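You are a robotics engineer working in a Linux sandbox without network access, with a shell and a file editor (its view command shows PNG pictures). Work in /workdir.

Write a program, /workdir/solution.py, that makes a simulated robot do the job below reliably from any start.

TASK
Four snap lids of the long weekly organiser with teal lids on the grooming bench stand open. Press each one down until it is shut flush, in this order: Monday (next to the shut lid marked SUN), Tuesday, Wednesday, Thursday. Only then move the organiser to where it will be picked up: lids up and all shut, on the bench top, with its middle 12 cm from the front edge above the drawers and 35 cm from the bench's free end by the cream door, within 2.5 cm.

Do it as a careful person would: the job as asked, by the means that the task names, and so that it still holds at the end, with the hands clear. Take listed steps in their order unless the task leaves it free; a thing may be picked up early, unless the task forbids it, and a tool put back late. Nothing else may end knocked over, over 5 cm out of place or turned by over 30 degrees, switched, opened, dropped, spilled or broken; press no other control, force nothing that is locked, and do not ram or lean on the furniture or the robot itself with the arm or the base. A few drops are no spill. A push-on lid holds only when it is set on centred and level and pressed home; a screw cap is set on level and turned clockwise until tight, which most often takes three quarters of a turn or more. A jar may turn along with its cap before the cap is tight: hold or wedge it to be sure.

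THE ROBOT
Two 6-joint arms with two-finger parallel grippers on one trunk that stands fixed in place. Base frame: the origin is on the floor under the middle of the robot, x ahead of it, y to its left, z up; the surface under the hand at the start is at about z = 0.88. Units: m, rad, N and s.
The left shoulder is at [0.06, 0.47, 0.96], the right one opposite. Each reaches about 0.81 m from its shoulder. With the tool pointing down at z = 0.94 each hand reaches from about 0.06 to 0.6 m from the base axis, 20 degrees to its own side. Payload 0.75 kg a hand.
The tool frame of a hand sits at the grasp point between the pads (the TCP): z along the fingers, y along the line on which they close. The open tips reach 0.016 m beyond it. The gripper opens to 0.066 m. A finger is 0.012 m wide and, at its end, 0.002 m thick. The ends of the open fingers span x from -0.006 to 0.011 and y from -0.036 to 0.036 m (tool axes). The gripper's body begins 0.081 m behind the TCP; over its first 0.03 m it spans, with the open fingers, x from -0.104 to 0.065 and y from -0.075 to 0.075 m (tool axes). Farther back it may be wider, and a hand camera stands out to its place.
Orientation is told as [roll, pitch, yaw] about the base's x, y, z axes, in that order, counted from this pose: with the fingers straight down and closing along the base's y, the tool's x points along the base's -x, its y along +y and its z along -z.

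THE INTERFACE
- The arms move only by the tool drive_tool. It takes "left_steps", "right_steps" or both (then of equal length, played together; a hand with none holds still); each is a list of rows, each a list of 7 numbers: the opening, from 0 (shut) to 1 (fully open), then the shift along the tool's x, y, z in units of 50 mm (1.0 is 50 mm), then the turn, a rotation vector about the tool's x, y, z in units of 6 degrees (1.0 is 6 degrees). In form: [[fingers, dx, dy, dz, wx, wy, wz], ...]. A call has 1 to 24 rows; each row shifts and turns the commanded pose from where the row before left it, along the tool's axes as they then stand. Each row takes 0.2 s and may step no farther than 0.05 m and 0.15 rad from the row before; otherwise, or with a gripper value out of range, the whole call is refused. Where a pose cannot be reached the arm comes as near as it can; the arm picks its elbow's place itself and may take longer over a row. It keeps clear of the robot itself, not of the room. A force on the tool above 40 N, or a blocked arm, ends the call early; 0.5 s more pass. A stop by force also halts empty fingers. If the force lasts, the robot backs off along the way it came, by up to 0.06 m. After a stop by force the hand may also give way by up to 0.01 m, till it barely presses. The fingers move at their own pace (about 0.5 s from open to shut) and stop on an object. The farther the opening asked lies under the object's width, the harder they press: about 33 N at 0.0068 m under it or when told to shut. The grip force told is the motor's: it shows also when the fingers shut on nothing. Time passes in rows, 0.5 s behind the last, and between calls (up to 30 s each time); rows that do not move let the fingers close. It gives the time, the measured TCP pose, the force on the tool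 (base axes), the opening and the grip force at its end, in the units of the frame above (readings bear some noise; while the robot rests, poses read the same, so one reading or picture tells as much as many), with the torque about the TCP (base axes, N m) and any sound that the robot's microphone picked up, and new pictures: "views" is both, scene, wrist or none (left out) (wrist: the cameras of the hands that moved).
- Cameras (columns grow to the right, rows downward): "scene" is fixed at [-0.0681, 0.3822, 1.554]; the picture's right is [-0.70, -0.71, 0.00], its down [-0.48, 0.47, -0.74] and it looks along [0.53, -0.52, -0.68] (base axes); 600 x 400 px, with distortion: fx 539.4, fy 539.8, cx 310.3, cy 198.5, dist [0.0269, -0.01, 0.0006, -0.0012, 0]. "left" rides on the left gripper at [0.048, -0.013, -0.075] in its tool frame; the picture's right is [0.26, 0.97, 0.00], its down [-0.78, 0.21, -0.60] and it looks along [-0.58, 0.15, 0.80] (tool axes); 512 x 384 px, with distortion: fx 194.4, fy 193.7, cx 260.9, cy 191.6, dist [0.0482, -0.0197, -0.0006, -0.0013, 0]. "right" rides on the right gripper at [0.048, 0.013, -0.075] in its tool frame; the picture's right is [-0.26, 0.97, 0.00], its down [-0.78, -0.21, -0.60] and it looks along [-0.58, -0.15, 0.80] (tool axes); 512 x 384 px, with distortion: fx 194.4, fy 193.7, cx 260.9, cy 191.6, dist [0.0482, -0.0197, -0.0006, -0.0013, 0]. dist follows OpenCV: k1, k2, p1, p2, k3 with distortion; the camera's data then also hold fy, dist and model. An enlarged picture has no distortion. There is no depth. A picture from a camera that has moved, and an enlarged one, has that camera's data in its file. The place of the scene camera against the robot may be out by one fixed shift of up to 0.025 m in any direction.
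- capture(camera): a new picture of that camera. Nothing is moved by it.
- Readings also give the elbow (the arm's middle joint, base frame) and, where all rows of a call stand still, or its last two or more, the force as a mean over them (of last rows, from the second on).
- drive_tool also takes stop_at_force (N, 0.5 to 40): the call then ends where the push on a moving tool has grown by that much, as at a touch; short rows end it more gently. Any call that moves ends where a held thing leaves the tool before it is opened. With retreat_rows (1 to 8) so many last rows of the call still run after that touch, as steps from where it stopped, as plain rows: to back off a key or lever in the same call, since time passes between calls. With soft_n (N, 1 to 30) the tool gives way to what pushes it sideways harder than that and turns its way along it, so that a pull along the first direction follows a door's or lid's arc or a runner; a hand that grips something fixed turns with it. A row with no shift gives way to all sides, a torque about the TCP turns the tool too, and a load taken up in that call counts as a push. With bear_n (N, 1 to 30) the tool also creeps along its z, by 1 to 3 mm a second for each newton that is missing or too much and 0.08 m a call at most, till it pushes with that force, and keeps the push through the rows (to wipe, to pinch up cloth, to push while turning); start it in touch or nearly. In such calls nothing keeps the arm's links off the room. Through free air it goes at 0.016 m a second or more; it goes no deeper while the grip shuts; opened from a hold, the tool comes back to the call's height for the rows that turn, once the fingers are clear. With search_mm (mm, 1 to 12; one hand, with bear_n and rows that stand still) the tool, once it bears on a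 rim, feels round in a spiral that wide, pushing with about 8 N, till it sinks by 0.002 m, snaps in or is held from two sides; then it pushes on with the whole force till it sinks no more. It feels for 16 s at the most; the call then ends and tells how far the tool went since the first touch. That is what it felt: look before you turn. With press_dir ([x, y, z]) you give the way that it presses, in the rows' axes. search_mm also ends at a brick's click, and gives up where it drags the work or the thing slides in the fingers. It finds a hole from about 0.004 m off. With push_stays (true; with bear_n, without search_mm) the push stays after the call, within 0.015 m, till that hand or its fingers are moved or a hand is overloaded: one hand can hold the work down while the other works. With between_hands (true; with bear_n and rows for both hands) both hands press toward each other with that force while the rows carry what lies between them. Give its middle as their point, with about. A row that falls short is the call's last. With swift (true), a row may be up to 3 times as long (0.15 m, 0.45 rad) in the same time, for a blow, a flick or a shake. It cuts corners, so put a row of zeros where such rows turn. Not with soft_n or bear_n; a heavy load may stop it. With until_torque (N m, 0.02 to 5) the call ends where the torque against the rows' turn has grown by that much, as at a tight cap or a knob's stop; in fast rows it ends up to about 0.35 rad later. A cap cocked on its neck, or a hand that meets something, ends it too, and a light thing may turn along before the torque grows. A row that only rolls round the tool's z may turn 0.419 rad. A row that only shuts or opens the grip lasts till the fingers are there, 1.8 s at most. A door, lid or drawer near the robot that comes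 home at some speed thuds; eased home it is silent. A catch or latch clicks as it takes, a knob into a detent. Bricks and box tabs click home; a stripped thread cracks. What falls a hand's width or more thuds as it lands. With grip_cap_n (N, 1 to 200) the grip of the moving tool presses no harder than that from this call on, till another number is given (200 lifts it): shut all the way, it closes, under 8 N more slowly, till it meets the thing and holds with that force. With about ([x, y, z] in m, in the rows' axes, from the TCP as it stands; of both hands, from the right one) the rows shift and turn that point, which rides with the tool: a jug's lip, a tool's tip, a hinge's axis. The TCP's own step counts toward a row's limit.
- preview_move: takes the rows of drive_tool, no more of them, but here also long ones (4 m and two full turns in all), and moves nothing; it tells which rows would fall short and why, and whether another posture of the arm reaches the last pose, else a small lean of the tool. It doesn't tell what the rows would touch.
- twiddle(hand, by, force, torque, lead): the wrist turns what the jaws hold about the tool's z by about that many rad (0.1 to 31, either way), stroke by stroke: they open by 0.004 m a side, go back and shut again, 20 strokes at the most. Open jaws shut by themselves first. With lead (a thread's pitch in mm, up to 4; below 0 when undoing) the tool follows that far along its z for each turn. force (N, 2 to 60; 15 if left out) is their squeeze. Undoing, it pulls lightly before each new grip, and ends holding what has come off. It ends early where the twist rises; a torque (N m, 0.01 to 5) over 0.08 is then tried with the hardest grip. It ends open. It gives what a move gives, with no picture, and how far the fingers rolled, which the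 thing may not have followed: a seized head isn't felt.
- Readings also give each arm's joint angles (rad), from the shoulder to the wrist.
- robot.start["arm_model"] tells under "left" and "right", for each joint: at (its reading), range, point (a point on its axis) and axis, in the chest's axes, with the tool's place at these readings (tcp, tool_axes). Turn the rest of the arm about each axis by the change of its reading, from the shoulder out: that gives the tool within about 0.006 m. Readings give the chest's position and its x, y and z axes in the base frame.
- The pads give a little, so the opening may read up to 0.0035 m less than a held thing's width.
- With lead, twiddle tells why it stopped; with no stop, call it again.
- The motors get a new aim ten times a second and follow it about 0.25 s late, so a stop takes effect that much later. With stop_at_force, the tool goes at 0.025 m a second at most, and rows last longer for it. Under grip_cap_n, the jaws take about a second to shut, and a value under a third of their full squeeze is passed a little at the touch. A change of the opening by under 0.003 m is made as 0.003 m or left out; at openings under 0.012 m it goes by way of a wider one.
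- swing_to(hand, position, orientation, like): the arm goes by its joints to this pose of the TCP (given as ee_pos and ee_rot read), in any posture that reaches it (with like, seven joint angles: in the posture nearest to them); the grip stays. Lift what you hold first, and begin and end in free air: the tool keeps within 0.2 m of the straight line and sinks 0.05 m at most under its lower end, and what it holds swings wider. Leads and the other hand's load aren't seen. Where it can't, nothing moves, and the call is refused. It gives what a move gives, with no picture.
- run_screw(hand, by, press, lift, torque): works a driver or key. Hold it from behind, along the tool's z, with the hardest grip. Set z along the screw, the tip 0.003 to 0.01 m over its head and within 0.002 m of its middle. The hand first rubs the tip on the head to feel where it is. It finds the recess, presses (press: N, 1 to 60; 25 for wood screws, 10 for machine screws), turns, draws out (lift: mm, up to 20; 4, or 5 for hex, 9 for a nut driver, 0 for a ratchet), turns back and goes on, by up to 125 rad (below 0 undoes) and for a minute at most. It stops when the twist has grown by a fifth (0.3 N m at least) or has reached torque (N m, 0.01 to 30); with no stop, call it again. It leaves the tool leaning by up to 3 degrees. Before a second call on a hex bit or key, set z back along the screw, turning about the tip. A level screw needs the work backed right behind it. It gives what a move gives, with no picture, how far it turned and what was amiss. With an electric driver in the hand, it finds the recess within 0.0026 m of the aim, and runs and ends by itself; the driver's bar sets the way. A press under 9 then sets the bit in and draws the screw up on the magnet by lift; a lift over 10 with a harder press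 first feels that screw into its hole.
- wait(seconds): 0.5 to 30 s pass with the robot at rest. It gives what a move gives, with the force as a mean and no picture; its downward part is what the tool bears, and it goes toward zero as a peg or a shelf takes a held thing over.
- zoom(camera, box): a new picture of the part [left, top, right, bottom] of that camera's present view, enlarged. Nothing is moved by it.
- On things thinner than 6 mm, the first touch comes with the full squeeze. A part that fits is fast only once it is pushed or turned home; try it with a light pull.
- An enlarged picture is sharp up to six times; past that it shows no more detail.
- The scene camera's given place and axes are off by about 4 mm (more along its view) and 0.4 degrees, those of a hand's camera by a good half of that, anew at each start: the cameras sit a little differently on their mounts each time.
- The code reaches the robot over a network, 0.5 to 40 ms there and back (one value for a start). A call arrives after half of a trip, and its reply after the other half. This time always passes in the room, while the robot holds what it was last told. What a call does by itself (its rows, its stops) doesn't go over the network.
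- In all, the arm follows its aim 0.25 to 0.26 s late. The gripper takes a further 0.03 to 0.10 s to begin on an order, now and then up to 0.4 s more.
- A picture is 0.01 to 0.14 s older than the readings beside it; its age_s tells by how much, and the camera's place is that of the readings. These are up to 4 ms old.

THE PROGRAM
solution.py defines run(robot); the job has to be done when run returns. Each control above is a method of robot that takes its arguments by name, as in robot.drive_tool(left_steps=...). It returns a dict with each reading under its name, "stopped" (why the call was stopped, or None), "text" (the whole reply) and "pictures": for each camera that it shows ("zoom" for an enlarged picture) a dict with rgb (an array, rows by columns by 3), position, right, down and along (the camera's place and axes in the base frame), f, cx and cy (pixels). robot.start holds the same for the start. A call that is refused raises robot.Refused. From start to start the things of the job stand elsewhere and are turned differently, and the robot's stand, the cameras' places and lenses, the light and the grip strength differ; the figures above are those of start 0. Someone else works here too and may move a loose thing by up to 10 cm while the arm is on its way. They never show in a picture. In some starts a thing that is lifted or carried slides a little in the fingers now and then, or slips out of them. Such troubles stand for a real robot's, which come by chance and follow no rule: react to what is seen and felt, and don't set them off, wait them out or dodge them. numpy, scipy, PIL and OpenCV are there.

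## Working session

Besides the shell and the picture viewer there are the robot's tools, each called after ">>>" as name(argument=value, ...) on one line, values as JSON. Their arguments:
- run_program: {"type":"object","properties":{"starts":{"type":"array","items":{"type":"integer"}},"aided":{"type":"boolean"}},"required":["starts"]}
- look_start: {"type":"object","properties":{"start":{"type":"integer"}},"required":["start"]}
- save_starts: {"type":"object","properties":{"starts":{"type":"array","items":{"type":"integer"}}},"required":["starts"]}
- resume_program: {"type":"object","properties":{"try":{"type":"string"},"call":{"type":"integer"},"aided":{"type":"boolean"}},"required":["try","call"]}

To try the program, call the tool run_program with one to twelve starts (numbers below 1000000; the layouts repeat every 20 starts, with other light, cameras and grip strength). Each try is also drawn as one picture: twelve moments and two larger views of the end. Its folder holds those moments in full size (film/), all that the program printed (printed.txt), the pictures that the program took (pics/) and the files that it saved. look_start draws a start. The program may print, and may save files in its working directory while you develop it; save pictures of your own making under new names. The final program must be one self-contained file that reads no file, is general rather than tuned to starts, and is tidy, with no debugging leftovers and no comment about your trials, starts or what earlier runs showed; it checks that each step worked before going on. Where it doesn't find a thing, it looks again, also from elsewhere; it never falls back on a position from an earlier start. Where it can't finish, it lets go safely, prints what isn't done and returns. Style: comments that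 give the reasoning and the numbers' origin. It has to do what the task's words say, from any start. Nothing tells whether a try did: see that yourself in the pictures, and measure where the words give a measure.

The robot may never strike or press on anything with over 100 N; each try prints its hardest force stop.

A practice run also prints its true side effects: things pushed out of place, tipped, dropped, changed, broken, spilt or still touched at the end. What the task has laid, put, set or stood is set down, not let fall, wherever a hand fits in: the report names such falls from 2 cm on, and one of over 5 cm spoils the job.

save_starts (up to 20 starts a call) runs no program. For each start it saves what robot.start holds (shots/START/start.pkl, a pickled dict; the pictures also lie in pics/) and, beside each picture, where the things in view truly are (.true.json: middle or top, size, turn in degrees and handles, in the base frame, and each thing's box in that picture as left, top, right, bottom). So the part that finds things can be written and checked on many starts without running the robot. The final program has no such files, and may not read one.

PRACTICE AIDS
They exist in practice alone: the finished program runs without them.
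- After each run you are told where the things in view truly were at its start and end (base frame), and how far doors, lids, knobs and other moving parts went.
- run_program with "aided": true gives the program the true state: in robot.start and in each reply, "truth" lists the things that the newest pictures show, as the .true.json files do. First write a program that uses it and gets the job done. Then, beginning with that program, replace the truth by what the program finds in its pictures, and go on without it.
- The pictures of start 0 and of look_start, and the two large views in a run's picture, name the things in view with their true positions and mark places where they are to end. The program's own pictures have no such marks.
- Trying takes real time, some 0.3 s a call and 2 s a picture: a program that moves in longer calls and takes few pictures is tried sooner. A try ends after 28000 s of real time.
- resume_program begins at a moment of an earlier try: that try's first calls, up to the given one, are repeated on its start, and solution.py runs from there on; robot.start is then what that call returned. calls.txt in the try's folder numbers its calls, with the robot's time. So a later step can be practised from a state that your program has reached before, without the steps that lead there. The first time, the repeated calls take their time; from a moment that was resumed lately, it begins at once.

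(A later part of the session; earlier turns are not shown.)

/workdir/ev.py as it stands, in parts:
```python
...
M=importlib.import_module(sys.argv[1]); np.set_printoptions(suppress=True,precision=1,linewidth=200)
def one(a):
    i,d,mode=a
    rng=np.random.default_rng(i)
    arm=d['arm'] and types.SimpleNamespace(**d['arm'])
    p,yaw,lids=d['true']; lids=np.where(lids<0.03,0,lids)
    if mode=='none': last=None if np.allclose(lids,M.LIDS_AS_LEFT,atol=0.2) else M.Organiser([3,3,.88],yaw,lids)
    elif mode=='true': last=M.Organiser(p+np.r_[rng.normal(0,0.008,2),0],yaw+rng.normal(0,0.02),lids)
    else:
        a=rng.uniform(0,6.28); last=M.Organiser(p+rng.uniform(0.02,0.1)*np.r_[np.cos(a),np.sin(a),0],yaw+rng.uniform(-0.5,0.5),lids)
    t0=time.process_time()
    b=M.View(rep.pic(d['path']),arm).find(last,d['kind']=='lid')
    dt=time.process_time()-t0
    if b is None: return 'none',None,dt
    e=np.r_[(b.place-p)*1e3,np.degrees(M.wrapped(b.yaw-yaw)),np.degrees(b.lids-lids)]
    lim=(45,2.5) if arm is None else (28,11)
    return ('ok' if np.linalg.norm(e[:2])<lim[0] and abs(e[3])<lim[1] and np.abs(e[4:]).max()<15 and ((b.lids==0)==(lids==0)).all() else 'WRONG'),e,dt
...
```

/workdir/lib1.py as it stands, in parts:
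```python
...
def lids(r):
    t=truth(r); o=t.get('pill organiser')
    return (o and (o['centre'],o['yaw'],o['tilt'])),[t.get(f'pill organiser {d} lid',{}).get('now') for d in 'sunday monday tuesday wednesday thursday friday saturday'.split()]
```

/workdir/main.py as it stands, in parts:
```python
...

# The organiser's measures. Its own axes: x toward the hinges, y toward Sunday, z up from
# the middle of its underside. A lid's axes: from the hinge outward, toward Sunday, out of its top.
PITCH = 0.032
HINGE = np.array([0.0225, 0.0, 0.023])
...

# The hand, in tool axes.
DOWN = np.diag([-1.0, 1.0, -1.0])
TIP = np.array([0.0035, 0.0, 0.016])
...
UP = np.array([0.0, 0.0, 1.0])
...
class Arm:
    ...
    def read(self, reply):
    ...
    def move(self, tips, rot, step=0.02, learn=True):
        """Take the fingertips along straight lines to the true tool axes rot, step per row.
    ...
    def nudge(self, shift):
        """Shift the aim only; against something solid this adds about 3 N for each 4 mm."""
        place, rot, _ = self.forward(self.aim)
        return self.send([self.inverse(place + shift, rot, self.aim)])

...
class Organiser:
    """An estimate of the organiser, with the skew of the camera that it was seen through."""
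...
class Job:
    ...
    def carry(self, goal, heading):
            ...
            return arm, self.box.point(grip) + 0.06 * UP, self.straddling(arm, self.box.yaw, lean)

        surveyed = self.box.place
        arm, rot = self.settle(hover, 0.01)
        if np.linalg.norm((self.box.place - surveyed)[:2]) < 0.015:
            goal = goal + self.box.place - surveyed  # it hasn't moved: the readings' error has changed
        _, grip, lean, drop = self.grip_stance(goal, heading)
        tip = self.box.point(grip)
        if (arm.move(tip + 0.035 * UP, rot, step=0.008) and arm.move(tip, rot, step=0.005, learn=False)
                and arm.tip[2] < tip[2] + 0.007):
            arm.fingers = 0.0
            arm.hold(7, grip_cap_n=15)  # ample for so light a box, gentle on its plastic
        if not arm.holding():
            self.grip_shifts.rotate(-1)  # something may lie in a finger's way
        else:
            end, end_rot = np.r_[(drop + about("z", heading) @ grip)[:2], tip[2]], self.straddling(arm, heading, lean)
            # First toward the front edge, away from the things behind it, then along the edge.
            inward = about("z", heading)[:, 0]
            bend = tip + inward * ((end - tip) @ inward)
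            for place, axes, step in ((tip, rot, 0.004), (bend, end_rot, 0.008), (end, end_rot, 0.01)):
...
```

```bash
cd /workdir && sed -n '/t145.2 lean/,/t165.5 lean/p' runs/025_start937/dev.txt | cut -c1-230;  sed -n '/t195.6 lean/,/t228.8 lean/p' runs/025_start937/dev.txt | cut -c1-200
```

```text
LOOK r t145.2 lean 30 d [ 2.5 -4.2 -2.7] -0.4 skew [ 2.9 -0.9 -1.7] lids [0. 0. 0. 0. 0. 0. 0.] TRUE [0.47  0.029 0.88 ] 0 tilt 0 [-0. -0. -0. -0.] 
    mv r t147.1 [0.47  0.025 0.919] err [-2.7 -2.4 -8.9] F [ 8.9  7.5 -3.6] op 0.066 q0 759 a-q [  4 -46   8  -3 -16   0] lag [  2   2 -26  19   8   5] 
    mv r t148.8 [0.47  0.025 0.884] err [-0.   2.8  7.1] F [4.8 4.5 5.6] op 0.066 q0 762 a-q [ 2  6  6 -1 -3  3] lag [  2   2 -26  19   8   5] 
    mv r t151.7 [0.469 0.027 0.95 ] err [2.1 2.2 5.3] F [-12.1 -12.4  -3.9] op 0.066 q0 764 a-q [  0 -13  29   3 -17  -7] lag [  2   2 -29  18  22   1] 
    mv r t153.0 [0.471 0.03  0.99 ] err [-2.7 -2.6  3.3] F [ 8.5  7.5 -2.3] op 0.066 q0 764 a-q [  0 -29  -2  -2   0  -4] lag [  2   2 -19  15   9   3] 
    mv r t160.0 [ 0.28 -0.52  1.08] err [-1.3  0.2 -0.7] F [-2.7  0.3  0.4] op 0.066 q0 -184 a-q [ 19   7  -3 -17   3  15] lag [  2   2 -19  15   9   3] 
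    mv l t164.8 [0.451 0.061 0.998] err [0.8 0.7 4.6] F [-12.2  14.4  -5.5] op 0.0 q0 852 a-q [ 4 10 -5 -6  1  6] lag [  0   3 -13  21   2  12] 
LOOK l t165.5 lean 36 d [  2.7 -12.    7.6] -0.4 skew [ 3.5 -0.4 -0.8] lids [0. 0. 0. 0. 0. 0. 0.] TRUE [0.47  0.029 0.88 ] 0 tilt 0 [-0. -0. -0. -0.] 
LOOK l t195.6 lean 30 d [ 1.1 -4.  -5. ] -0.2 skew [ 1.5  1.1 -3.4] lids [0. 0. 0. 0. 0. 0. 0.] TRUE [0.47  0.029 0.88 ] 0 tilt 0 [-0. -0. -0. -0.] 
    mv l t197.7 [0.468 0.08  0.917] err [0.5 0.  0. ] F [ 18.3 -11.2  -1. ] op 0.066 q0 602 a-q [  5 -33  16  -6 -15   3] lag [  2   3 -11  22   3  12] 
    mv l t199.9 [0.468 0.08  0.882] err [ 0.5 -0.8  4.3] F [ 0.7  1.4 11.8] op 0.0655 q0 602 a-q [  4  15  19  -4 -18   1] lag [  2   3 -11  22   3  12] 
    mv l t203.8 [0.468 0.08  0.892] err [-0.1 -0.3 -0.6] F [ -1.7   1.  -10.6] op 0.0478 q0 604 a-q [  3 -33 -12  -6   6   9] lag [  1   3 -11  22   2  13] 
      HELD [0.469, 0.028, 0.896] yaw -92.0 tilt 1 tip [0.4683 0.0798 0.8914] sun [0.469, 0.124, 0.909] sat [0.462, -0.068, 0.908]
    mv l t206.9 [0.366 0.08  0.892] err [-0.7  0.8  0.8] F [ 13.5 -11.6  -2.8] op 0.0478 q0 749 a-q [  1 -27   9   6  -8   4] lag [ 0  2 -8 21 -2 12] 
      HELD [0.366, 0.03, 0.896] yaw -92.0 tilt 1 tip [0.3652 0.0812 0.8928] sun [0.366, 0.126, 0.911] sat [0.361, -0.066, 0.908]
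    mv l t211.4 [ 0.365 -0.099  0.892] err [ 0.6  0.8 -1.5] F [-13.8  22.7  -2.1] op 0.0475 q0 993 a-q [  2  12 -15   1   7   6] lag [ 0  3 -8 21 -3 12] 
      HELD [0.372, -0.145, 0.891] yaw -90.0 tilt 1 tip [ 0.3659 -0.0987  0.8904] sun [0.369, -0.049, 0.904] sat [0.368, -0.241, 0.904]
    mv l t212.5 [ 0.366 -0.099  0.884] err [ 1.4 -2.8  6.3] F [ 7.2 -7.7 11.9] op 0.0475 q0 994 a-q [ 2 16 20  5 -7 -5] lag [ 0  3 -8 21 -3 12] 
      HELD [0.373, -0.148, 0.891] yaw -90.0 tilt 0 tip [ 0.3673 -0.1015  0.8903] sun [0.37, -0.052, 0.904] sat [0.369, -0.244, 0.904]
    mv l t215.6 [ 0.371 -0.1    0.95 ] err [-4.6 -3.2 -2.4] F [-0.4  2.2 -9. ] op 0.0655 q0 996 a-q [  0 -42   3   0  -7   0] lag [  0   3 -15  23   7  11] 
    mv l t216.7 [ 0.366 -0.103  0.99 ] err [-0.2 -0.2  0.4] F [-16.7  27.5  -8.1] op 0.0655 q0 996 a-q [-1 10 -7  0  1  0] lag [  0   3 -14  23   5  11] 
    mv l t224.1 [0.28 0.52 1.08] err [-1.9  1.  -3.4] F [ -9.5  -1.4 -10.1] op 0.0655 q0 -272 a-q [ 26  12 -20 -19   5  27] lag [  0   3 -14  23   5  11] 
    mv r t228.1 [ 0.346 -0.154  1.002] err [-3.8 -2.  -1. ] F [ -7.  -11.9  -3.8] op 0.0 q0 1048 a-q [  0  16 -17  -4   1   4] lag [ 0  2 -6 17 -6  4] 
LOOK r t228.8 lean 30 d [ 8.6 -9.5  1.4] -0.7 skew [ 2.6 -2.4  0.5] lids [0. 0. 0. 0. 0. 0. 0.] TRUE [ 0.373 -0.148  0.88 ] 0 tilt 0 [-0. -0. -0. -0.] 
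```

```bash
cd /workdir && python - <<'E'
s=open('main.py').read()
def rep(a,b):
    global s
    assert s.count(a)==1,(s.count(a),a)
    s=s.replace(a,b)
rep('''        if (arm.move(tip + 0.035 * UP, rot, step=0.008) and arm.move(tip, rot, step=0.005, learn=False)
                and arm.tip[2] < tip[2] + 0.007):
            arm.fingers = 0.0
''','''        down = arm.move(tip + 0.035 * UP, rot, step=0.008) and arm.move(tip, rot, step=0.005, learn=False)
        if down and arm.tip[2] > tip[2] + 0.005:
            down = arm.nudge(-0.005 * UP)  # lagging joints give way to this; a thing under a finger doesn't
        if down and arm.tip[2] < tip[2] + 0.007:  # the pads then have a third of the 0.022 high wall or more
            arm.fingers = 0.0
''')
rep('''# The organiser's measures. Its own axes: x toward the hinges, y toward Sunday, z up from
# the middle of its underside. A lid's axes: from the hinge outward, toward Sunday, out of its top.
''','''# The organiser's own measures: 0.224 x 0.044 x 0.022, with seven equal lids hinged on its rear rim.
# Its axes: x toward the hinges, y toward Sunday, z up from the middle of its underside.
# A lid's axes: from the hinge outward, toward Sunday, out of its top.
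''')
rep('''# The hand, in tool axes.
''','''# The hand, in tool axes, from the robot's data sheet; the fingers' taper is as its camera sees it.
''')
open('main.py','w').write(s)
E
awk 'length>120{print FILENAME": "FNR": "length}' main.py; sed -n 1,50p main.py; sed -n 272,300p main.py; sed -n 338,470p main.py
```

```text
"""Shut the four open lids of the weekly pill organiser, then carry it to its place.

The organiser is found by fitting a model of its seven lids to their teal outline. The
scene camera gives its rough place and its true heading; the hand's own camera gives its
place relative to the fingertips, whatever the error of the arm's readings. Each lid is
folded down with the shut fingertips and pressed until it clicks. The goal is measured
from the bench's corner, as the right hand's camera sees it from above.

Units: metres, radians and newtons, in the base frame unless said otherwise.
"""
import collections
import itertools

import cv2
import numpy as np
from scipy import ndimage, optimize
from scipy.spatial.transform import Rotation

# From the task.
BENCH_Z = 0.88
FROM_FRONT_EDGE, FROM_FREE_END, TOLERANCE = 0.12, 0.35, 0.025
DAYS = ["Sunday", "Monday", "Tuesday", "Wednesday", "Thursday", "Friday", "Saturday"]
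TO_SHUT = [1, 2, 3, 4]

# The organiser's own measures: 0.224 x 0.044 x 0.022, with seven equal lids hinged on its rear rim.
# Its axes: x toward the hinges, y toward Sunday, z up from the middle of its underside.
# A lid's axes: from the hinge outward, toward Sunday, out of its top.
PITCH = 0.032
HINGE = np.array([0.0225, 0.0, 0.023])
LID_CORNERS = np.array(list(itertools.product((0.0008, 0.051), (-0.0148, 0.0148), (-0.0004, 0.002))))
LIDS_AS_LEFT = np.radians([0, 75, 75, 75, 75, 0, 0])
GRIP_POINT = np.array([-0.003, 0.0, 0.007])  # mid-width with the lids' 6 mm tabs; tips clear of the bench
GRIP_OPENING = (0.040, 0.057)                # it is 0.050 wide with the tabs, and the pads give a little
FLUSH = np.radians(2.8)                      # a lid that only lies on its catch stands at 4.5 degrees

# The hand, in tool axes, from the robot's data sheet; the fingers' taper is as its camera sees it.
DOWN = np.diag([-1.0, 1.0, -1.0])
TIP = np.array([0.0035, 0.0, 0.016])
CAMERA = np.array([0.048, 0.0, -0.075])
# Cross-sections of one finger: z, the span in x, and the thickness from its pad outward.
FINGER = [(0.016, (-0.002, 0.010), 0.002), (-0.034, (-0.020, 0.021), 0.023), (-0.050, (-0.027, 0.031), 0.027)]
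UP = np.array([0.0, 0.0, 1.0])


class GiveUp(Exception):
    """The job cannot be finished; the message says what stands in the way."""


def turn(vector):
    return cv2.Rodrigues(np.asarray(vector, float))[0]


class View:
    """One picture, in which the organiser and the bench's corner can be measured."""

    def __init__(self, picture, arm=None):
        self.axes = squared_up([picture["right"], picture["down"], picture["along"]])
        self.eye = np.array(picture["position"], float)
        self.focal = np.array([picture["f"], picture.get("fy", picture["f"])], float)
        self.centre = np.array([picture["cx"], picture["cy"]], float)
        self.dist = np.array(picture.get("dist", np.zeros(5)), float)
        # A hand reads up to 6 degrees and some mm wrong. The scene camera is up to 25 mm out, and
        # its own 0.4 degrees cannot be told from that, so its tilt is all but held.
        self.pivot, self.skew = (arm.tip, arm.skew) if arm else (self.eye, np.zeros(3))
        self.tilt_sd, self.height_sd = (np.radians(3), 0.01) if arm else (np.radians(0.1), 0.02)
        self.free = np.ones(picture["rgb"].shape[:2], np.uint8)
        if arm:
            self.blank_fingers(arm)

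        # The bench is the palest large thing in view: it sets white, whatever the light and cast.
        image = cv2.GaussianBlur(picture["rgb"].astype(np.float32), (0, 0), 0.7)
        grey = image.mean(2)
        pale = (grey >= np.percentile(grey, 75)) & (np.ptp(image, axis=2) < 0.3 * grey)
        white = np.median(image[pale], 0) if pale.any() else np.float32(255)
        red, green, blue = np.moveaxis(image / white, 2, 0)
        self.light = (red + green + blue) / 3
        self.teal = np.minimum(green, 1.1 * blue) - red
        self.shade = 0.7 * red - (green + blue) / 2  # about alike on lids, their letters and glare; high in a gap
        # The lids have under half as much red as green. In glare they are only as teal as the toothbrush.
    def paint(self, shapes):
        canvas = np.zeros_like(self.free)
        for shape in np.clip(shapes, -3000, 3000):
            cv2.fillConvexPoly(canvas, cv2.convexHull((shape * 16).astype(np.int32)), 1, shift=4)
        return canvas

    def overlap(self, box):
        """Teal pixels that the model's lids cover, less plain ones."""
        canvas = self.paint(self.lid_shapes(box))
        return cv2.mean(self.vote, canvas)[0] * cv2.countNonZero(canvas)

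    def patches(self, mask):
        """A mask's three largest patches within the arms' range, and their near union, as points at lid height."""
        count, labels = cv2.connectedComponents(cv2.dilate(mask.astype(np.uint8), np.ones((13, 13))))
        found = []
        for label in range(1, count):
            pixels = np.argwhere((labels == label) & mask)[:, ::-1]
            points = self.on_level(pixels, BENCH_Z + HINGE[2], self.skew)[:, :2] if len(pixels) > 60 else []
            if len(points) > 60 and np.linalg.norm(np.median(points, 0) - [0.4, 0]) < 0.6:
                found.append(points)
        found = sorted(found, key=len, reverse=True)[:3]
        near = [patch for patch in found if np.linalg.norm(patch.mean(0) - found[0].mean(0)) < 0.2]
        return found + ([np.vstack(near)] if len(near) > 1 else [])

    def guesses(self, lids):
        """Rough poses from the teal patches, either way round."""
        for points in self.patches(self.deep) + self.patches(self.faint):
            middle, size, angle = cv2.minAreaRect(points.astype(np.float32))
            yaw = np.radians(angle) + (np.pi / 2 if size[0] > size[1] else 0)
            for flip in (0, np.pi):
                yield Organiser([*middle, BENCH_Z], wrapped(yaw + flip), lids, self.skew)

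    def climb(self, box):
        """Hill-climb the overlap. The first step is one lid wide, to get out of a fit one lid off."""
        score = self.overlap(box)
        for step in PITCH / np.array([1, 2, 4, 8, 16]):
            for _ in range(6):
                ways = [box.axes[:, 0], box.axes[:, 1]]
                if step < 0.01:
                    ways.append((box.place - self.eye) / np.linalg.norm(box.place - self.eye))
                tries = [box.shifted(sign * step * way) for way in ways for sign in (-1, 1)]
                tries += [box.shifted(angle=sign * step * 8) for sign in (-1, 1)]
                scores = [self.overlap(one) for one in tries]
                if max(scores) <= score:
                    break
                box, score = tries[int(np.argmax(scores))], max(scores)
        return box, score

    def swing_lids(self, box):
        """Give a lid another angle where that fits better by an eighth of a lid's area."""
        margin = cv2.countNonZero(self.paint(self.lid_shapes(box))) / 7 / 8
        for day in range(7):
            angles, scores = np.r_[box.lids[day], np.radians(np.arange(0, 121, 5))], []
            for angle in angles:
                box.lids[day] = angle
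                scores.append(self.overlap(box))
            scores[0] += margin
            box.lids[day] = angles[int(np.argmax(scores))]

    def outline(self, box):
        """Points on the model's outline that are in view: lid, place on it, pixel, outward normal."""
        shapes, found = self.lid_shapes(box), []
        for day, shape in enumerate(shapes):
            hull = cv2.convexHull(shape.astype(np.float32), returnPoints=False)[:, 0]
            for i, j in zip(hull, np.roll(hull, 1)):
                length = np.linalg.norm(shape[j] - shape[i])
                if length > 5:
                    normal = (shape[j] - shape[i])[::-1] * [1, -1] / length
                    normal *= np.sign(normal @ (shape[i] - shape.mean(0)))
                    for part in np.linspace(0.15, 0.85, int(np.clip(length / 4, 3, 12))):
                        found.append([day, *(LID_CORNERS[i] * (1 - part) + LID_CORNERS[j] * part), *normal])
        found = np.reshape(found, (-1, 6))
        days, local, normals = found[:, 0].astype(int), found[:, 1:4], found[:, 4:]
        pixels = self.project(box.on_lid(days, local), box.skew)
        lids = cv2.morphologyEx(self.paint(shapes), cv2.MORPH_CLOSE, np.ones((5, 5)))
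        keep = np.all([self.sample(lids, pixels + out * normals) == 0 for out in (2.5, 6)]
                      + [self.sample(self.free, pixels + out * normals) > 0 for out in (-4, 4)], 0)
        return days[keep], local[keep], pixels[keep], normals[keep]

    def edges(self, pixels, normals, reach):
        """Where the teal ends along each normal, within reach pixels, and whether it does."""
        steps = np.arange(-reach - 1.5, reach + 1.6, 0.5)
        lines = pixels[:, None] + steps[None, :, None] * normals[:, None]
        teal, steps = self.sample(self.teal, lines), steps[3:-3]
        drop = (teal[:, :-6] - teal[:, 6:]) * (self.sample(self.free, lines)[:, 6:] > 0)
        drop = ndimage.gaussian_filter1d(drop, 1, axis=1)
        best = np.argmax(drop * (1 - 0.4 * np.abs(steps) / reach), 1)
        peak = drop[np.arange(len(best)), best]
        weight = (np.abs(np.arange(len(steps)) - best[:, None]) <= 3) * np.maximum(drop - 0.6 * peak[:, None], 0)
        return pixels + ((weight @ steps) / (weight.sum(1) + 1e-9))[:, None] * normals, peak > 0.04

    def refine(self, box, lid_sd, tilt_sd=None):
        """Fit pose, camera tilt and lid angles to the outline. None if the picture doesn't bear it out."""
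        def pack(one):
            return np.r_[one.place, one.yaw, one.skew[:2], one.lids]

        def unpack(v):
            return Organiser(v[:3], v[3], v[6:], [v[4], v[5], self.skew[2]])

        def misfit(v):
            one = unpack(v)
            off = ((self.project(one.on_lid(days, local), one.skew) - seen) * normals).sum(1)
            return np.r_[off * found, (v - prior) / spread]

        prior = pack(Organiser([*box.place[:2], BENCH_Z], box.yaw, box.lids, self.skew))
        spread = np.r_[1, 1, self.height_sd, 10, np.full(2, tilt_sd or self.tilt_sd), np.full(7, lid_sd)]
        for reach in (10, 6, 4, 3):
            days, local, pixels, normals = self.outline(box)
            if len(days) < 25:
                return None
            seen, found = self.edges(pixels, normals, reach)
            fit = optimize.least_squares(misfit, pack(box), loss="soft_l1", f_scale=reach / 6, max_nfev=15,
                                         x_scale=np.r_[np.full(3, 0.1), np.ones(10)])
            box = unpack(fit.x)
        support = np.sum(found & (np.abs(fit.fun[:len(days)]) < 1.5))
        box.merit = support - (len(days) - support)
        upright = abs(box.place[2] - BENCH_Z) < 0.035 and np.linalg.norm(box.skew[:2]) < np.radians(13)
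        return box if upright and support >= max(25, 0.7 * len(days)) else None

    def fit(self, rough, with_lids):
        """Refine a rough pose; with_lids also measures the lids' angles."""
        box = self.refine(rough, lid_sd=0.003)
        if with_lids:
            box = box or rough
            self.swing_lids(box)
            box = self.refine(box, lid_sd=np.where(np.isin(range(7), TO_SHUT), 0.04, 0.003))
        if box:
            box.lids[box.lids < FLUSH] = 0.0
        return box

    def find(self, last=None, with_lids=False):
        """The organiser, wherever it is in this picture, or None."""
        lids = LIDS_AS_LEFT if last is None else last.lids
```

```bash
cd /workdir && export OMP_NUM_THREADS=1 && python - <<'E'
s=open('ev.py').read()
s=s.replace("    elif mode=='true':","""    elif mode in('early','late'):
        l=lids.copy(); o=np.flatnonzero(l)
        if mode=='early' and len(o): l[o[0]]=0
        if mode=='late' and (not len(o) or o[0]>1): l[(o[0] if len(o) else 5)-1]=1.3
        last=M.Organiser(p+np.r_[rng.normal(0,0.008,2),0],yaw+rng.normal(0,0.02),l)
    elif mode=='true':""")
open('ev.py','w').write(s)
E
python ev.py main lid early,late; python ev.py main_v17 lid early,late
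```

```text
lid early {'ok': 264, 'WRONG': 1} sd [4.7 7.5 4.  1.1] t 0.55
   WRONG 740 runs/015_start711/pics/029_right.png [  2.1  -4.4   2.    0.7   0.  -25.    0.1  -3.   -1.4   0.    0. ]
lid late {'ok': 263, 'WRONG': 2} sd [4.6 7.5 4.  1.1] t 0.72
   WRONG 613 runs/015_start700/pics/098_left.png [-4.8  0.1 -0.4 -0.3  0.   8.6  0.1  0.1  0.   0.   0. ]
   WRONG 822 runs/015_start718/pics/077_right.png [  3.8 -13.4 -14.5   0.1   0.    0.    0.   76.7  -0.3   0.    0. ]
lid early {'ok': 263, 'WRONG': 1, 'none': 1} sd [4.7 7.5 4.  1.1] t 0.31
   WRONG 740 runs/015_start711/pics/029_right.png [ 2.2 -4.4  1.9  0.7  0.  35.   0.1 -2.9 -1.4  0.   0. ]
   none [952]
lid late {'ok': 148, 'WRONG': 114, 'none': 3} sd [4.7 7.7 3.8 0.9] t 0.36
   WRONG 149 runs/012_start13/pics/045_right.png [  4.2  -3.   -4.7 178.4   0.    0.  116.1  82.3   7.4   0.    0. ]
   WRONG 150 runs/012_start13/pics/048_right.png [   2.5  -10.    -5.1 -179.9    0.     0.   114.7   79.9    5.1    0.     0. ]
   WRONG 152 runs/012_start13/pics/057_right.png [  0.2  -8.3  -5.2 179.6   0.    0.    0.   78.8  78.9   0.    0. ]
   WRONG 160 runs/012_start13/pics/090_right.png [  0.   -8.6  -5.1 177.9   0.    0.    0.    0.   81.3   0.    0. ]
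   WRONG 173 runs/012_start14/pics/050_left.png [ -3.    0.2   2.6 179.8   0.    0.  115.   78.4   3.1   0.    0. ]
   WRONG 174 runs/012_start14/pics/057_right.png [   5.5    4.7    3.2 -176.8    0.     0.   117.7   83.6    9.1    0.     0. ]
   WRONG 177 runs/012_start14/pics/079_right.png [  4.2  15.2   8.3 177.7   0.    0.    0.   92.7  92.8   0.    0. ]
   WRONG 187 runs/012_start14/pics/115_right.png [   1.5    7.7    3.2 -178.7    0.     0.     0.     0.    87.8    0.     0. ]
   WRONG 196 runs/012_start14/pics/145_right.png [   2.1    4.7    3.2 -178.3    0.     0.     0.     0.    88.6    0.     0. ]
   WRONG 210 runs/012_start15/pics/053_left.png [   8.2   16.4   -2.6 -179.3    0.     0.   115.     0.     1.4    0.     0. ]
   WRONG 211 runs/012_start15/pics/060_right.png [  3.7  11.8   3.4 180.    0.    0.  115.5  82.3   7.6   0.    0. ]
   WRONG 214 runs/012_start15/pics/073_right.png [  2.7  10.7   2.9 180.    0.    0.    0.   81.5  81.7   0.    0. ]
   none [621, 849, 876]
```

```bash
cd /workdir && cp main.py solution.py && grep -n "truth\|open(\|pickle\|import" solution.py; python -c "import ast;ast.parse(open('solution.py').read())"
```

```text
11:import collections
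12:import itertools
14:import cv2
15:import numpy as np
16:from scipy import ndimage, optimize
17:from scipy.spatial.transform import Rotation
```

>>> run_program(starts=[2000,2021,2042,2063,2084,2105,2126,2147,2168,2189])

```text
start 2000: the program ran to its end; ended at 130 s after 85 calls; force stops 0; side effects: none; picture: runs/026_start2000/film.png
truly, at the start (base frame, m): pill organiser monday lid middle [0.416, 0.144, 0.928], turned to 75.0 degrees (shut 0.0, open 120.0); pill organiser tuesday lid middle [0.416, 0.112, 0.928], turned to 75.0 degrees (shut 0.0, open 120.0); pill organiser wednesday lid middle [0.416, 0.08, 0.928], turned to 75.0 degrees (shut 0.0, open 120.0); pill organiser thursday lid middle [0.416, 0.048, 0.928], turned to 75.0 degrees (shut 0.0, open 120.0); pill organiser middle [0.399, 0.08, 0.891], turned -90.0 degrees; grooming bench top [0.55, -0.968, 0.88], turned 180.0 degrees; pill organiser sunday lid middle [0.396, 0.176, 0.904], turned to -0.0 degrees (shut 0.0, open 120.0); pill organiser saturday lid middle [0.396, -0.016, 0.904], turned to -0.0 degrees (shut 0.0, open 120.0); pill organiser friday lid middle [0.396, 0.016, 0.904], turned to -0.0 degrees (shut 0.0, open 120.0); night guard middle [0.555, 0.061, 0.886], turned -160.0 degrees; toothbrush head middle [0.616, -0.025, 1.073], turned -90.0 degrees; electric toothbrush button middle [0.603, -0.025, 0.978], slid to -0.0 (shut 0.0, open 0.003); battery tester test button middle [0.556, -0.152, 0.899], slid to -0.0 (shut 0.0, open 0.003); electric toothbrush middle [0.62, -0.025, 0.966], turned -90.0 degrees; battery tester middle [0.58, -0.13, 0.894], turned -90.0 degrees; dental drawer middle [0.445, -0.055, 0.752], slid to 0.0 (shut 0.0,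 open 0.39)
truly, at the end (base frame, m): pill organiser monday lid middle [0.361, -0.039, 0.904], turned to -0.0 degrees (shut 0.0, open 120.0); pill organiser tuesday lid middle [0.361, -0.071, 0.904], turned to -0.0 degrees (shut 0.0, open 120.0); pill organiser wednesday lid middle [0.362, -0.103, 0.904], turned to -0.0 degrees (shut 0.0, open 120.0); pill organiser thursday lid middle [0.362, -0.135, 0.904], turned to -0.0 degrees (shut 0.0, open 120.0); pill organiser middle [0.365, -0.103, 0.891], turned -89.0 degrees; grooming bench top [0.55, -0.968, 0.88], turned 180.0 degrees; yellow wax tablet middle [0.55, -0.54, 0.886], turned 180.0 degrees; pink wax tablet middle [0.55, -0.49, 0.886], turned 180.0 degrees; gel pot cap middle [0.54, -0.65, 0.898], turned -90.0 degrees; yellow wax tablet middle [0.55, -0.44, 0.886], turned 180.0 degrees; red gel pot middle [0.54, -0.65, 0.89], turned -90.0 degrees; pill organiser saturday lid middle [0.362, -0.199, 0.904], turned to -0.0 degrees (shut 0.0, open 120.0); green aa cell middle [0.55, -0.31, 0.887], turned 176.0 degrees; nails drawer middle [0.445, -0.663, 0.752], slid to 0.0 (shut 0.0, open 0.39); wax warmer dial middle [0.648, -0.472, 0.916], turned to 0.0 degrees (shut 0.0, open 180.0); gel brush middle [0.55, -0.761, 0.884], turned -85.0 degrees
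truly, parts that move: pill organiser monday lid turns from 0 (shut) to 120 (open) degrees: 75 at the start, -0 to 75 on the way, -0 at the end; pill organiser tuesday lid turns from 0 (shut) to 120 (open) degrees: 75 at the start, -0 to 75 on the way, -0 at the end; pill organiser wednesday lid turns from 0 (shut) to 120 (open) degrees: 75 at the start, -0 to 75 on the way, -0 at the end; pill organiser thursday lid turns from 0 (shut) to 120 (open) degrees: 75 at the start, -0 to 75 on the way, -0 at the end; pill organiser sunday lid turns from 0 (shut) to 120 (open) degrees: -0 at the start, -0 to -0 on the way, -0 at the end; pill organiser saturday lid turns from 0 (shut) to 120 (open) degrees: -0 at the start, -0 to -0 on the way, -0 at the end; pill organiser friday lid turns from 0 (shut) to 120 (open) degrees: -0 at the start, -0 to -0 on the way, -0 at the end; electric toothbrush button slides from 0 (shut) to 3 (open) mm: -0 at the start, -0 to -0 on the way, -0 at the end
Monday is shut
Tuesday is shut
Wednesday is shut
Thursday is shut
the organiser stands 6 mm from its place, all lids shut

start 2021: the program ran to its end; ended at 129 s after 91 calls; force stops 0; side effects: none; picture: runs/026_start2021/film.png
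truly, at the start (base frame, m): pill organiser monday lid middle [0.486, -0.018, 0.928], turned to 75.0 degrees (shut 0.0, open 120.0); pill organiser tuesday lid middle [0.486, -0.05, 0.928], turned to 75.0 degrees (shut 0.0, open 120.0); pill organiser wednesday lid middle [0.486, -0.082, 0.928], turned to 75.0 degrees (shut 0.0, open 120.0); pill organiser thursday lid middle [0.486, -0.114, 0.928], turned to 75.0 degrees (shut 0.0, open 120.0); pill organiser middle [0.469, -0.082, 0.891], turned -90.0 degrees; pill organiser saturday lid middle [0.466, -0.178, 0.904], turned to -0.0 degrees (shut 0.0, open 120.0); pill organiser friday lid middle [0.466, -0.146, 0.904], turned to -0.0 degrees (shut 0.0, open 120.0); battery tester test button middle [0.606, -0.202, 0.899], slid to -0.0 (shut 0.0, open 0.003); white aa cell middle [0.6, -0.282, 0.887], turned -175.0 degrees; green aa cell middle [0.6, -0.308, 0.887], turned -178.0 degrees; pill organiser sunday lid middle [0.466, 0.014, 0.904], turned to -0.0 degrees (shut 0.0, open 120.0); white aa cell middle [0.6, -0.334, 0.887], turned 179.0 degrees; green aa cell middle [0.6, -0.36, 0.887], turned 176.0 degrees; battery tester middle [0.63, -0.18, 0.894], turned -90.0 degrees; toothbrush head middle [0.666, -0.073, 1.073], turned -90.0 degrees; electric toothbrush middle [0.67, -0.073, 0.966], turned -90.0 degrees
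truly, at the end (base frame, m): pill organiser monday lid middle [0.418, -0.089, 0.904], turned to -0.0 degrees (shut 0.0, open 120.0); pill organiser tuesday lid middle [0.418, -0.121, 0.904], turned to -0.0 degrees (shut 0.0, open 120.0); pill organiser wednesday lid middle [0.418, -0.153, 0.904], turned to -0.0 degrees (shut 0.0, open 120.0); pill organiser thursday lid middle [0.418, -0.185, 0.904], turned to -0.0 degrees (shut 0.0, open 120.0); pill organiser middle [0.421, -0.153, 0.891], turned -90.0 degrees; pill organiser saturday lid middle [0.417, -0.249, 0.904], turned to -0.0 degrees (shut 0.0, open 120.0); pink wax tablet middle [0.6, -0.54, 0.886], turned 180.0 degrees; yellow wax tablet middle [0.6, -0.49, 0.886], turned 180.0 degrees; pill organiser friday lid middle [0.418, -0.217, 0.904], turned to -0.0 degrees (shut 0.0, open 120.0); yellow wax tablet middle [0.6, -0.59, 0.886], turned 180.0 degrees; gel pot cap middle [0.59, -0.7, 0.898], turned -90.0 degrees; red gel pot middle [0.59, -0.7, 0.89], turned -90.0 degrees; nails drawer middle [0.495, -0.713, 0.752], slid to 0.0 (shut 0.0, open 0.39); white aa cell middle [0.6, -0.282, 0.887], turned -175.0 degrees
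truly, parts that move: pill organiser monday lid turns from 0 (shut) to 120 (open) degrees: 75 at the start, -0 to 75 on the way, -0 at the end; pill organiser tuesday lid turns from 0 (shut) to 120 (open) degrees: 75 at the start, -0 to 75 on the way, -0 at the end; pill organiser wednesday lid turns from 0 (shut) to 120 (open) degrees: 75 at the start, -0 to 75 on the way, -0 at the end; pill organiser thursday lid turns from 0 (shut) to 120 (open) degrees: 75 at the start, -0 to 75 on the way, -0 at the end; pill organiser saturday lid turns from 0 (shut) to 120 (open) degrees: -0 at the start, -0 to -0 on the way, -0 at the end; pill organiser friday lid turns from 0 (shut) to 120 (open) degrees: -0 at the start, -0 to -0 on the way, -0 at the end; battery tester test button slides from 0 (shut) to 3 (open) mm: -0 at the start, -0 to -0 on the way, -0 at the end; pill organiser sunday lid turns from 0 (shut) to 120 (open) degrees: -0 at the start, -0 to -0 on the way, -0 at the end
Monday is shut
Tuesday is shut
Wednesday is shut
Thursday is shut
the organiser stands 1 mm from its place, all lids shut

start 2042: the program ran to its end; ended at 142 s after 97 calls; force stops 0; side effects: none; picture: runs/026_start2042/film.png
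truly, at the start (base frame, m): pill organiser monday lid middle [0.432, 0.034, 0.928], turned to 75.0 degrees (shut 0.0, open 120.0); pill organiser tuesday lid middle [0.432, 0.002, 0.928], turned to 75.0 degrees (shut 0.0, open 120.0); pill organiser wednesday lid middle [0.432, -0.03, 0.928], turned to 75.0 degrees (shut 0.0, open 120.0); pill organiser thursday lid middle [0.432, -0.062, 0.928], turned to 75.0 degrees (shut 0.0, open 120.0); pill organiser middle [0.415, -0.03, 0.891], turned -90.0 degrees; pill organiser sunday lid middle [0.412, 0.066, 0.904], turned to -0.0 degrees (shut 0.0, open 120.0); pill organiser saturday lid middle [0.412, -0.126, 0.904], turned to -0.0 degrees (shut 0.0, open 120.0); pill organiser friday lid middle [0.412, -0.094, 0.904], turned to -0.0 degrees (shut 0.0, open 120.0); toothbrush head middle [0.616, -0.077, 1.073], turned -90.0 degrees; night guard middle [0.555, 0.009, 0.886], turned -160.0 degrees; electric toothbrush button middle [0.603, -0.077, 0.978], slid to -0.0 (shut 0.0, open 0.003); battery tester test button middle [0.556, -0.202, 0.899], slid to -0.0 (shut 0.0, open 0.003); battery tester middle [0.58, -0.18, 0.894], turned -90.0 degrees; electric toothbrush middle [0.62, -0.077, 0.966], turned -90.0 degrees; white aa cell middle [0.55, -0.282, 0.887], turned -175.0 degrees; dental drawer middle [0.445, -0.105, 0.752], slid to 0.0 (shut 0.0, open 0.39)
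truly, at the end (base frame, m): pill organiser monday lid middle [0.369, -0.091, 0.904], turned to -0.0 degrees (shut 0.0, open 120.0); pill organiser tuesday lid middle [0.369, -0.123, 0.904], turned to -0.0 degrees (shut 0.0, open 120.0); pill organiser wednesday lid middle [0.369, -0.155, 0.904], turned to -0.0 degrees (shut 0.0, open 120.0); pill organiser thursday lid middle [0.369, -0.187, 0.904], turned to -0.0 degrees (shut 0.0, open 120.0); pill organiser middle [0.372, -0.154, 0.891], turned -90.0 degrees; pink wax tablet middle [0.55, -0.54, 0.886], turned 180.0 degrees; yellow wax tablet middle [0.55, -0.49, 0.886], turned 180.0 degrees; pill organiser saturday lid middle [0.369, -0.251, 0.904], turned to -0.0 degrees (shut 0.0, open 120.0); yellow wax tablet middle [0.55, -0.59, 0.886], turned 180.0 degrees; gel pot cap middle [0.54, -0.7, 0.898], turned -90.0 degrees; pill organiser friday lid middle [0.369, -0.219, 0.904], turned to -0.0 degrees (shut 0.0, open 120.0); red gel pot middle [0.54, -0.7, 0.89], turned -90.0 degrees; green aa cell middle [0.55, -0.36, 0.887], turned 176.0 degrees; white aa cell middle [0.55, -0.334, 0.887], turned 179.0 degrees; green aa cell middle [0.55, -0.308, 0.887], turned -178.0 degrees; wax warmer dial middle [0.648, -0.522, 0.916], turned to 0.0 degrees (shut 0.0, open 180.0)
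truly, parts that move: pill organiser monday lid turns from 0 (shut) to 120 (open) degrees: 75 at the start, -0 to 75 on the way, -0 at the end; pill organiser tuesday lid turns from 0 (shut) to 120 (open) degrees: 75 at the start, 0 to 75 on the way, -0 at the end; pill organiser wednesday lid turns from 0 (shut) to 120 (open) degrees: 75 at the start, -0 to 75 on the way, -0 at the end; pill organiser thursday lid turns from 0 (shut) to 120 (open) degrees: 75 at the start, 0 to 75 on the way, -0 at the end; pill organiser sunday lid turns from 0 (shut) to 120 (open) degrees: -0 at the start, -0 to -0 on the way, -0 at the end; pill organiser saturday lid turns from 0 (shut) to 120 (open) degrees: -0 at the start, -0 to -0 on the way, -0 at the end; pill organiser friday lid turns from 0 (shut) to 120 (open) degrees: -0 at the start, -0 to -0 on the way, -0 at the end; electric toothbrush button slides from 0 (shut) to 3 (open) mm: -0 at the start, -0 to -0 on the way, -0 at the end
Monday is shut
Tuesday is shut
Wednesday is shut
Thursday is shut
the organiser stands 2 mm from its place, all lids shut

start 2063: the program ran to its end; ended at 120 s after 83 calls; force stops 0; side effects: none; picture: runs/026_start2063/film.png
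truly, at the start (base frame, m): pill organiser monday lid middle [0.432, -0.066, 0.928], turned to 75.0 degrees (shut 0.0, open 120.0); pill organiser tuesday lid middle [0.432, -0.098, 0.928], turned to 75.0 degrees (shut 0.0, open 120.0); pill organiser wednesday lid middle [0.432, -0.13, 0.928], turned to 75.0 degrees (shut 0.0, open 120.0); pill organiser thursday lid middle [0.432, -0.162, 0.928], turned to 75.0 degrees (shut 0.0, open 120.0); pill organiser middle [0.415, -0.13, 0.891], turned -90.0 degrees; pill organiser saturday lid middle [0.412, -0.226, 0.904], turned to -0.0 degrees (shut 0.0, open 120.0); pill organiser friday lid middle [0.412, -0.194, 0.904], turned to -0.0 degrees (shut 0.0, open 120.0); green aa cell middle [0.55, -0.358, 0.887], turned -178.0 degrees; white aa cell middle [0.55, -0.332, 0.887], turned -175.0 degrees; white aa cell middle [0.55, -0.384, 0.887], turned 179.0 degrees; green aa cell middle [0.55, -0.41, 0.887], turned 176.0 degrees; battery tester test button middle [0.556, -0.252, 0.899], slid to -0.0 (shut 0.0, open 0.003); battery tester middle [0.58, -0.23, 0.894], turned -90.0 degrees; toothbrush head middle [0.616, -0.132, 1.073], turned -90.0 degrees; electric toothbrush button middle [0.603, -0.132, 0.978], slid to -0.0 (shut 0.0, open 0.003); electric toothbrush middle [0.62, -0.132, 0.966], turned -90.0 degrees
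truly, at the end (base frame, m): pill organiser monday lid middle [0.371, -0.136, 0.904], turned to -0.0 degrees (shut 0.0, open 120.0); pill organiser tuesday lid middle [0.371, -0.168, 0.904], turned to -0.0 degrees (shut 0.0, open 120.0); pill organiser wednesday lid middle [0.371, -0.2, 0.904], turned to -0.0 degrees (shut 0.0, open 120.0); pill organiser thursday lid middle [0.371, -0.232, 0.904], turned to -0.0 degrees (shut 0.0, open 120.0); pill organiser middle [0.374, -0.2, 0.891], turned -90.0 degrees; pill organiser saturday lid middle [0.371, -0.296, 0.904], turned to -0.0 degrees (shut 0.0, open 120.0); pill organiser friday lid middle [0.371, -0.264, 0.904], turned to -0.0 degrees (shut 0.0, open 120.0); yellow wax tablet middle [0.55, -0.54, 0.886], turned 180.0 degrees; pink wax tablet middle [0.55, -0.59, 0.886], turned 180.0 degrees; green aa cell middle [0.55, -0.41, 0.887], turned 176.0 degrees; yellow wax tablet middle [0.55, -0.64, 0.886], turned 180.0 degrees; white aa cell middle [0.55, -0.384, 0.887], turned 179.0 degrees; green aa cell middle [0.55, -0.358, 0.887], turned -178.0 degrees; white aa cell middle [0.55, -0.332, 0.887], turned -175.0 degrees; gel pot cap middle [0.54, -0.75, 0.898], turned -90.0 degrees; wax warmer dial middle [0.648, -0.572, 0.916], turned to 0.0 degrees (shut 0.0, open 180.0)
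truly, parts that move: pill organiser monday lid turns from 0 (shut) to 120 (open) degrees: 75 at the start, -0 to 75 on the way, -0 at the end; pill organiser tuesday lid turns from 0 (shut) to 120 (open) degrees: 75 at the start, 0 to 75 on the way, -0 at the end; pill organiser wednesday lid turns from 0 (shut) to 120 (open) degrees: 75 at the start, -0 to 75 on the way, -0 at the end; pill organiser thursday lid turns from 0 (shut) to 120 (open) degrees: 75 at the start, -0 to 75 on the way, -0 at the end; pill organiser saturday lid turns from 0 (shut) to 120 (open) degrees: -0 at the start, -0 to -0 on the way, -0 at the end; pill organiser friday lid turns from 0 (shut) to 120 (open) degrees: -0 at the start, -0 to -0 on the way, -0 at the end; battery tester test button slides from 0 (shut) to 3 (open) mm: -0 at the start, -0 to -0 on the way, -0 at the end; electric toothbrush button slides from 0 (shut) to 3 (open) mm: -0 at the start, -0 to -0 on the way, -0 at the end
Monday is shut
Tuesday is shut
Wednesday is shut
Thursday is shut
the organiser stands 4 mm from its place, all lids shut

start 2084: the program ran to its end; ended at 136 s after 95 calls; force stops 0; side effects: none; picture: runs/026_start2084/film.png
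truly, at the start (base frame, m): pill organiser monday lid middle [0.428, 0.033, 0.928], turned to 75.0 degrees (shut 0.0, open 120.0); pill organiser tuesday lid middle [0.428, 0.001, 0.928], turned to 75.0 degrees (shut 0.0, open 120.0); pill organiser wednesday lid middle [0.428, -0.031, 0.928], turned to 75.0 degrees (shut 0.0, open 120.0); pill organiser thursday lid middle [0.428, -0.063, 0.928], turned to 75.0 degrees (shut 0.0, open 120.0); pill organiser middle [0.411, -0.031, 0.891], turned -90.0 degrees; pill organiser sunday lid middle [0.408, 0.065, 0.904], turned to -0.0 degrees (shut 0.0, open 120.0); pill organiser saturday lid middle [0.408, -0.127, 0.904], turned to -0.0 degrees (shut 0.0, open 120.0); pill organiser friday lid middle [0.408, -0.095, 0.904], turned to -0.0 degrees (shut 0.0, open 120.0); toothbrush head middle [0.616, -0.068, 1.073], turned -90.0 degrees; battery tester test button middle [0.556, -0.202, 0.899], slid to -0.0 (shut 0.0, open 0.003); electric toothbrush button middle [0.603, -0.068, 0.978], slid to -0.0 (shut 0.0, open 0.003); white aa cell middle [0.55, -0.282, 0.887], turned -175.0 degrees; battery tester middle [0.58, -0.18, 0.894], turned -90.0 degrees; green aa cell middle [0.55, -0.308, 0.887], turned -178.0 degrees; night guard middle [0.555, 0.018, 0.886], turned -160.0 degrees; white aa cell middle [0.55, -0.334, 0.887], turned 179.0 degrees
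truly, at the end (base frame, m): pill organiser monday lid middle [0.368, -0.087, 0.904], turned to -0.0 degrees (shut 0.0, open 120.0); pill organiser tuesday lid middle [0.368, -0.119, 0.904], turned to -0.0 degrees (shut 0.0, open 120.0); pill organiser wednesday lid middle [0.368, -0.151, 0.904], turned to -0.0 degrees (shut 0.0, open 120.0); pill organiser thursday lid middle [0.368, -0.183, 0.904], turned to -0.0 degrees (shut 0.0, open 120.0); pill organiser middle [0.371, -0.151, 0.891], turned -90.0 degrees; grooming bench top [0.55, -1.018, 0.88], turned 180.0 degrees; pink wax tablet middle [0.55, -0.54, 0.886], turned 180.0 degrees; yellow wax tablet middle [0.55, -0.49, 0.886], turned 180.0 degrees; pill organiser saturday lid middle [0.369, -0.247, 0.904], turned to -0.0 degrees (shut 0.0, open 120.0); yellow wax tablet middle [0.55, -0.59, 0.886], turned 180.0 degrees; gel pot cap middle [0.54, -0.7, 0.898], turned -90.0 degrees; pill organiser friday lid middle [0.369, -0.215, 0.904], turned to -0.0 degrees (shut 0.0, open 120.0); green aa cell middle [0.55, -0.36, 0.887], turned 176.0 degrees; red gel pot middle [0.54, -0.7, 0.89], turned -90.0 degrees; white aa cell middle [0.55, -0.334, 0.887], turned 179.0 degrees; green aa cell middle [0.55, -0.308, 0.887], turned -178.0 degrees
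truly, parts that move: pill organiser monday lid turns from 0 (shut) to 120 (open) degrees: 75 at the start, -0 to 75 on the way, -0 at the end; pill organiser tuesday lid turns from 0 (shut) to 120 (open) degrees: 75 at the start, 0 to 75 on the way, -0 at the end; pill organiser wednesday lid turns from 0 (shut) to 120 (open) degrees: 75 at the start, -0 to 75 on the way, -0 at the end; pill organiser thursday lid turns from 0 (shut) to 120 (open) degrees: 75 at the start, -0 to 75 on the way, -0 at the end; pill organiser sunday lid turns from 0 (shut) to 120 (open) degrees: -0 at the start, -0 to -0 on the way, -0 at the end; pill organiser saturday lid turns from 0 (shut) to 120 (open) degrees: -0 at the start, -0 to -0 on the way, -0 at the end; pill organiser friday lid turns from 0 (shut) to 120 (open) degrees: -0 at the start, -0 to -0 on the way, -0 at the end; battery tester test button slides from 0 (shut) to 3 (open) mm: -0 at the start, -0 to -0 on the way, -0 at the end
Monday is shut
Tuesday is shut
Wednesday is shut
Thursday is shut
the organiser stands 3 mm from its place, all lids shut

start 2105: the program ran to its end; ended at 138 s after 98 calls; force stops 0; side effects: none; picture: runs/026_start2105/film.png
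truly, at the start (base frame, m): pill organiser monday lid middle [0.441, 0.049, 0.928], turned to 75.0 degrees (shut 0.0, open 120.0); pill organiser tuesday lid middle [0.441, 0.017, 0.928], turned to 75.0 degrees (shut 0.0, open 120.0); pill organiser wednesday lid middle [0.441, -0.015, 0.928], turned to 75.0 degrees (shut 0.0, open 120.0); pill organiser thursday lid middle [0.441, -0.047, 0.928], turned to 75.0 degrees (shut 0.0, open 120.0); pill organiser middle [0.424, -0.015, 0.891], turned -90.0 degrees; pill organiser saturday lid middle [0.421, -0.111, 0.904], turned to -0.0 degrees (shut 0.0, open 120.0); pill organiser friday lid middle [0.421, -0.079, 0.904], turned to -0.0 degrees (shut 0.0, open 120.0); pill organiser sunday lid middle [0.421, 0.081, 0.904], turned to -0.0 degrees (shut 0.0, open 120.0); battery tester test button middle [0.556, -0.202, 0.899], slid to -0.0 (shut 0.0, open 0.003); electric toothbrush button middle [0.603, -0.08, 0.978], slid to -0.0 (shut 0.0, open 0.003); toothbrush head middle [0.616, -0.08, 1.073], turned -90.0 degrees; battery tester middle [0.58, -0.18, 0.894], turned -90.0 degrees; white aa cell middle [0.55, -0.282, 0.887], turned -175.0 degrees; electric toothbrush middle [0.62, -0.08, 0.966], turned -90.0 degrees; night guard middle [0.555, 0.006, 0.886], turned -160.0 degrees; green aa cell middle [0.55, -0.308, 0.887], turned -178.0 degrees
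truly, at the end (base frame, m): pill organiser monday lid middle [0.367, -0.087, 0.904], turned to -0.0 degrees (shut 0.0, open 120.0); pill organiser tuesday lid middle [0.367, -0.119, 0.904], turned to -0.0 degrees (shut 0.0, open 120.0); pill organiser wednesday lid middle [0.367, -0.151, 0.904], turned to -0.0 degrees (shut 0.0, open 120.0); pill organiser thursday lid middle [0.367, -0.183, 0.904], turned to -0.0 degrees (shut 0.0, open 120.0); pill organiser middle [0.37, -0.151, 0.891], turned -90.0 degrees; pink wax tablet middle [0.55, -0.54, 0.886], turned 180.0 degrees; yellow wax tablet middle [0.55, -0.49, 0.886], turned 180.0 degrees; pill organiser saturday lid middle [0.367, -0.247, 0.904], turned to -0.0 degrees (shut 0.0, open 120.0); yellow wax tablet middle [0.55, -0.59, 0.886], turned 180.0 degrees; gel pot cap middle [0.54, -0.7, 0.898], turned -90.0 degrees; pill organiser friday lid middle [0.367, -0.215, 0.904], turned to -0.0 degrees (shut 0.0, open 120.0); green aa cell middle [0.55, -0.36, 0.887], turned 176.0 degrees; red gel pot middle [0.54, -0.7, 0.89], turned -90.0 degrees; white aa cell middle [0.55, -0.334, 0.887], turned 179.0 degrees; green aa cell middle [0.55, -0.308, 0.887], turned -178.0 degrees; wax warmer dial middle [0.648, -0.522, 0.916], turned to 0.0 degrees (shut 0.0, open 180.0)
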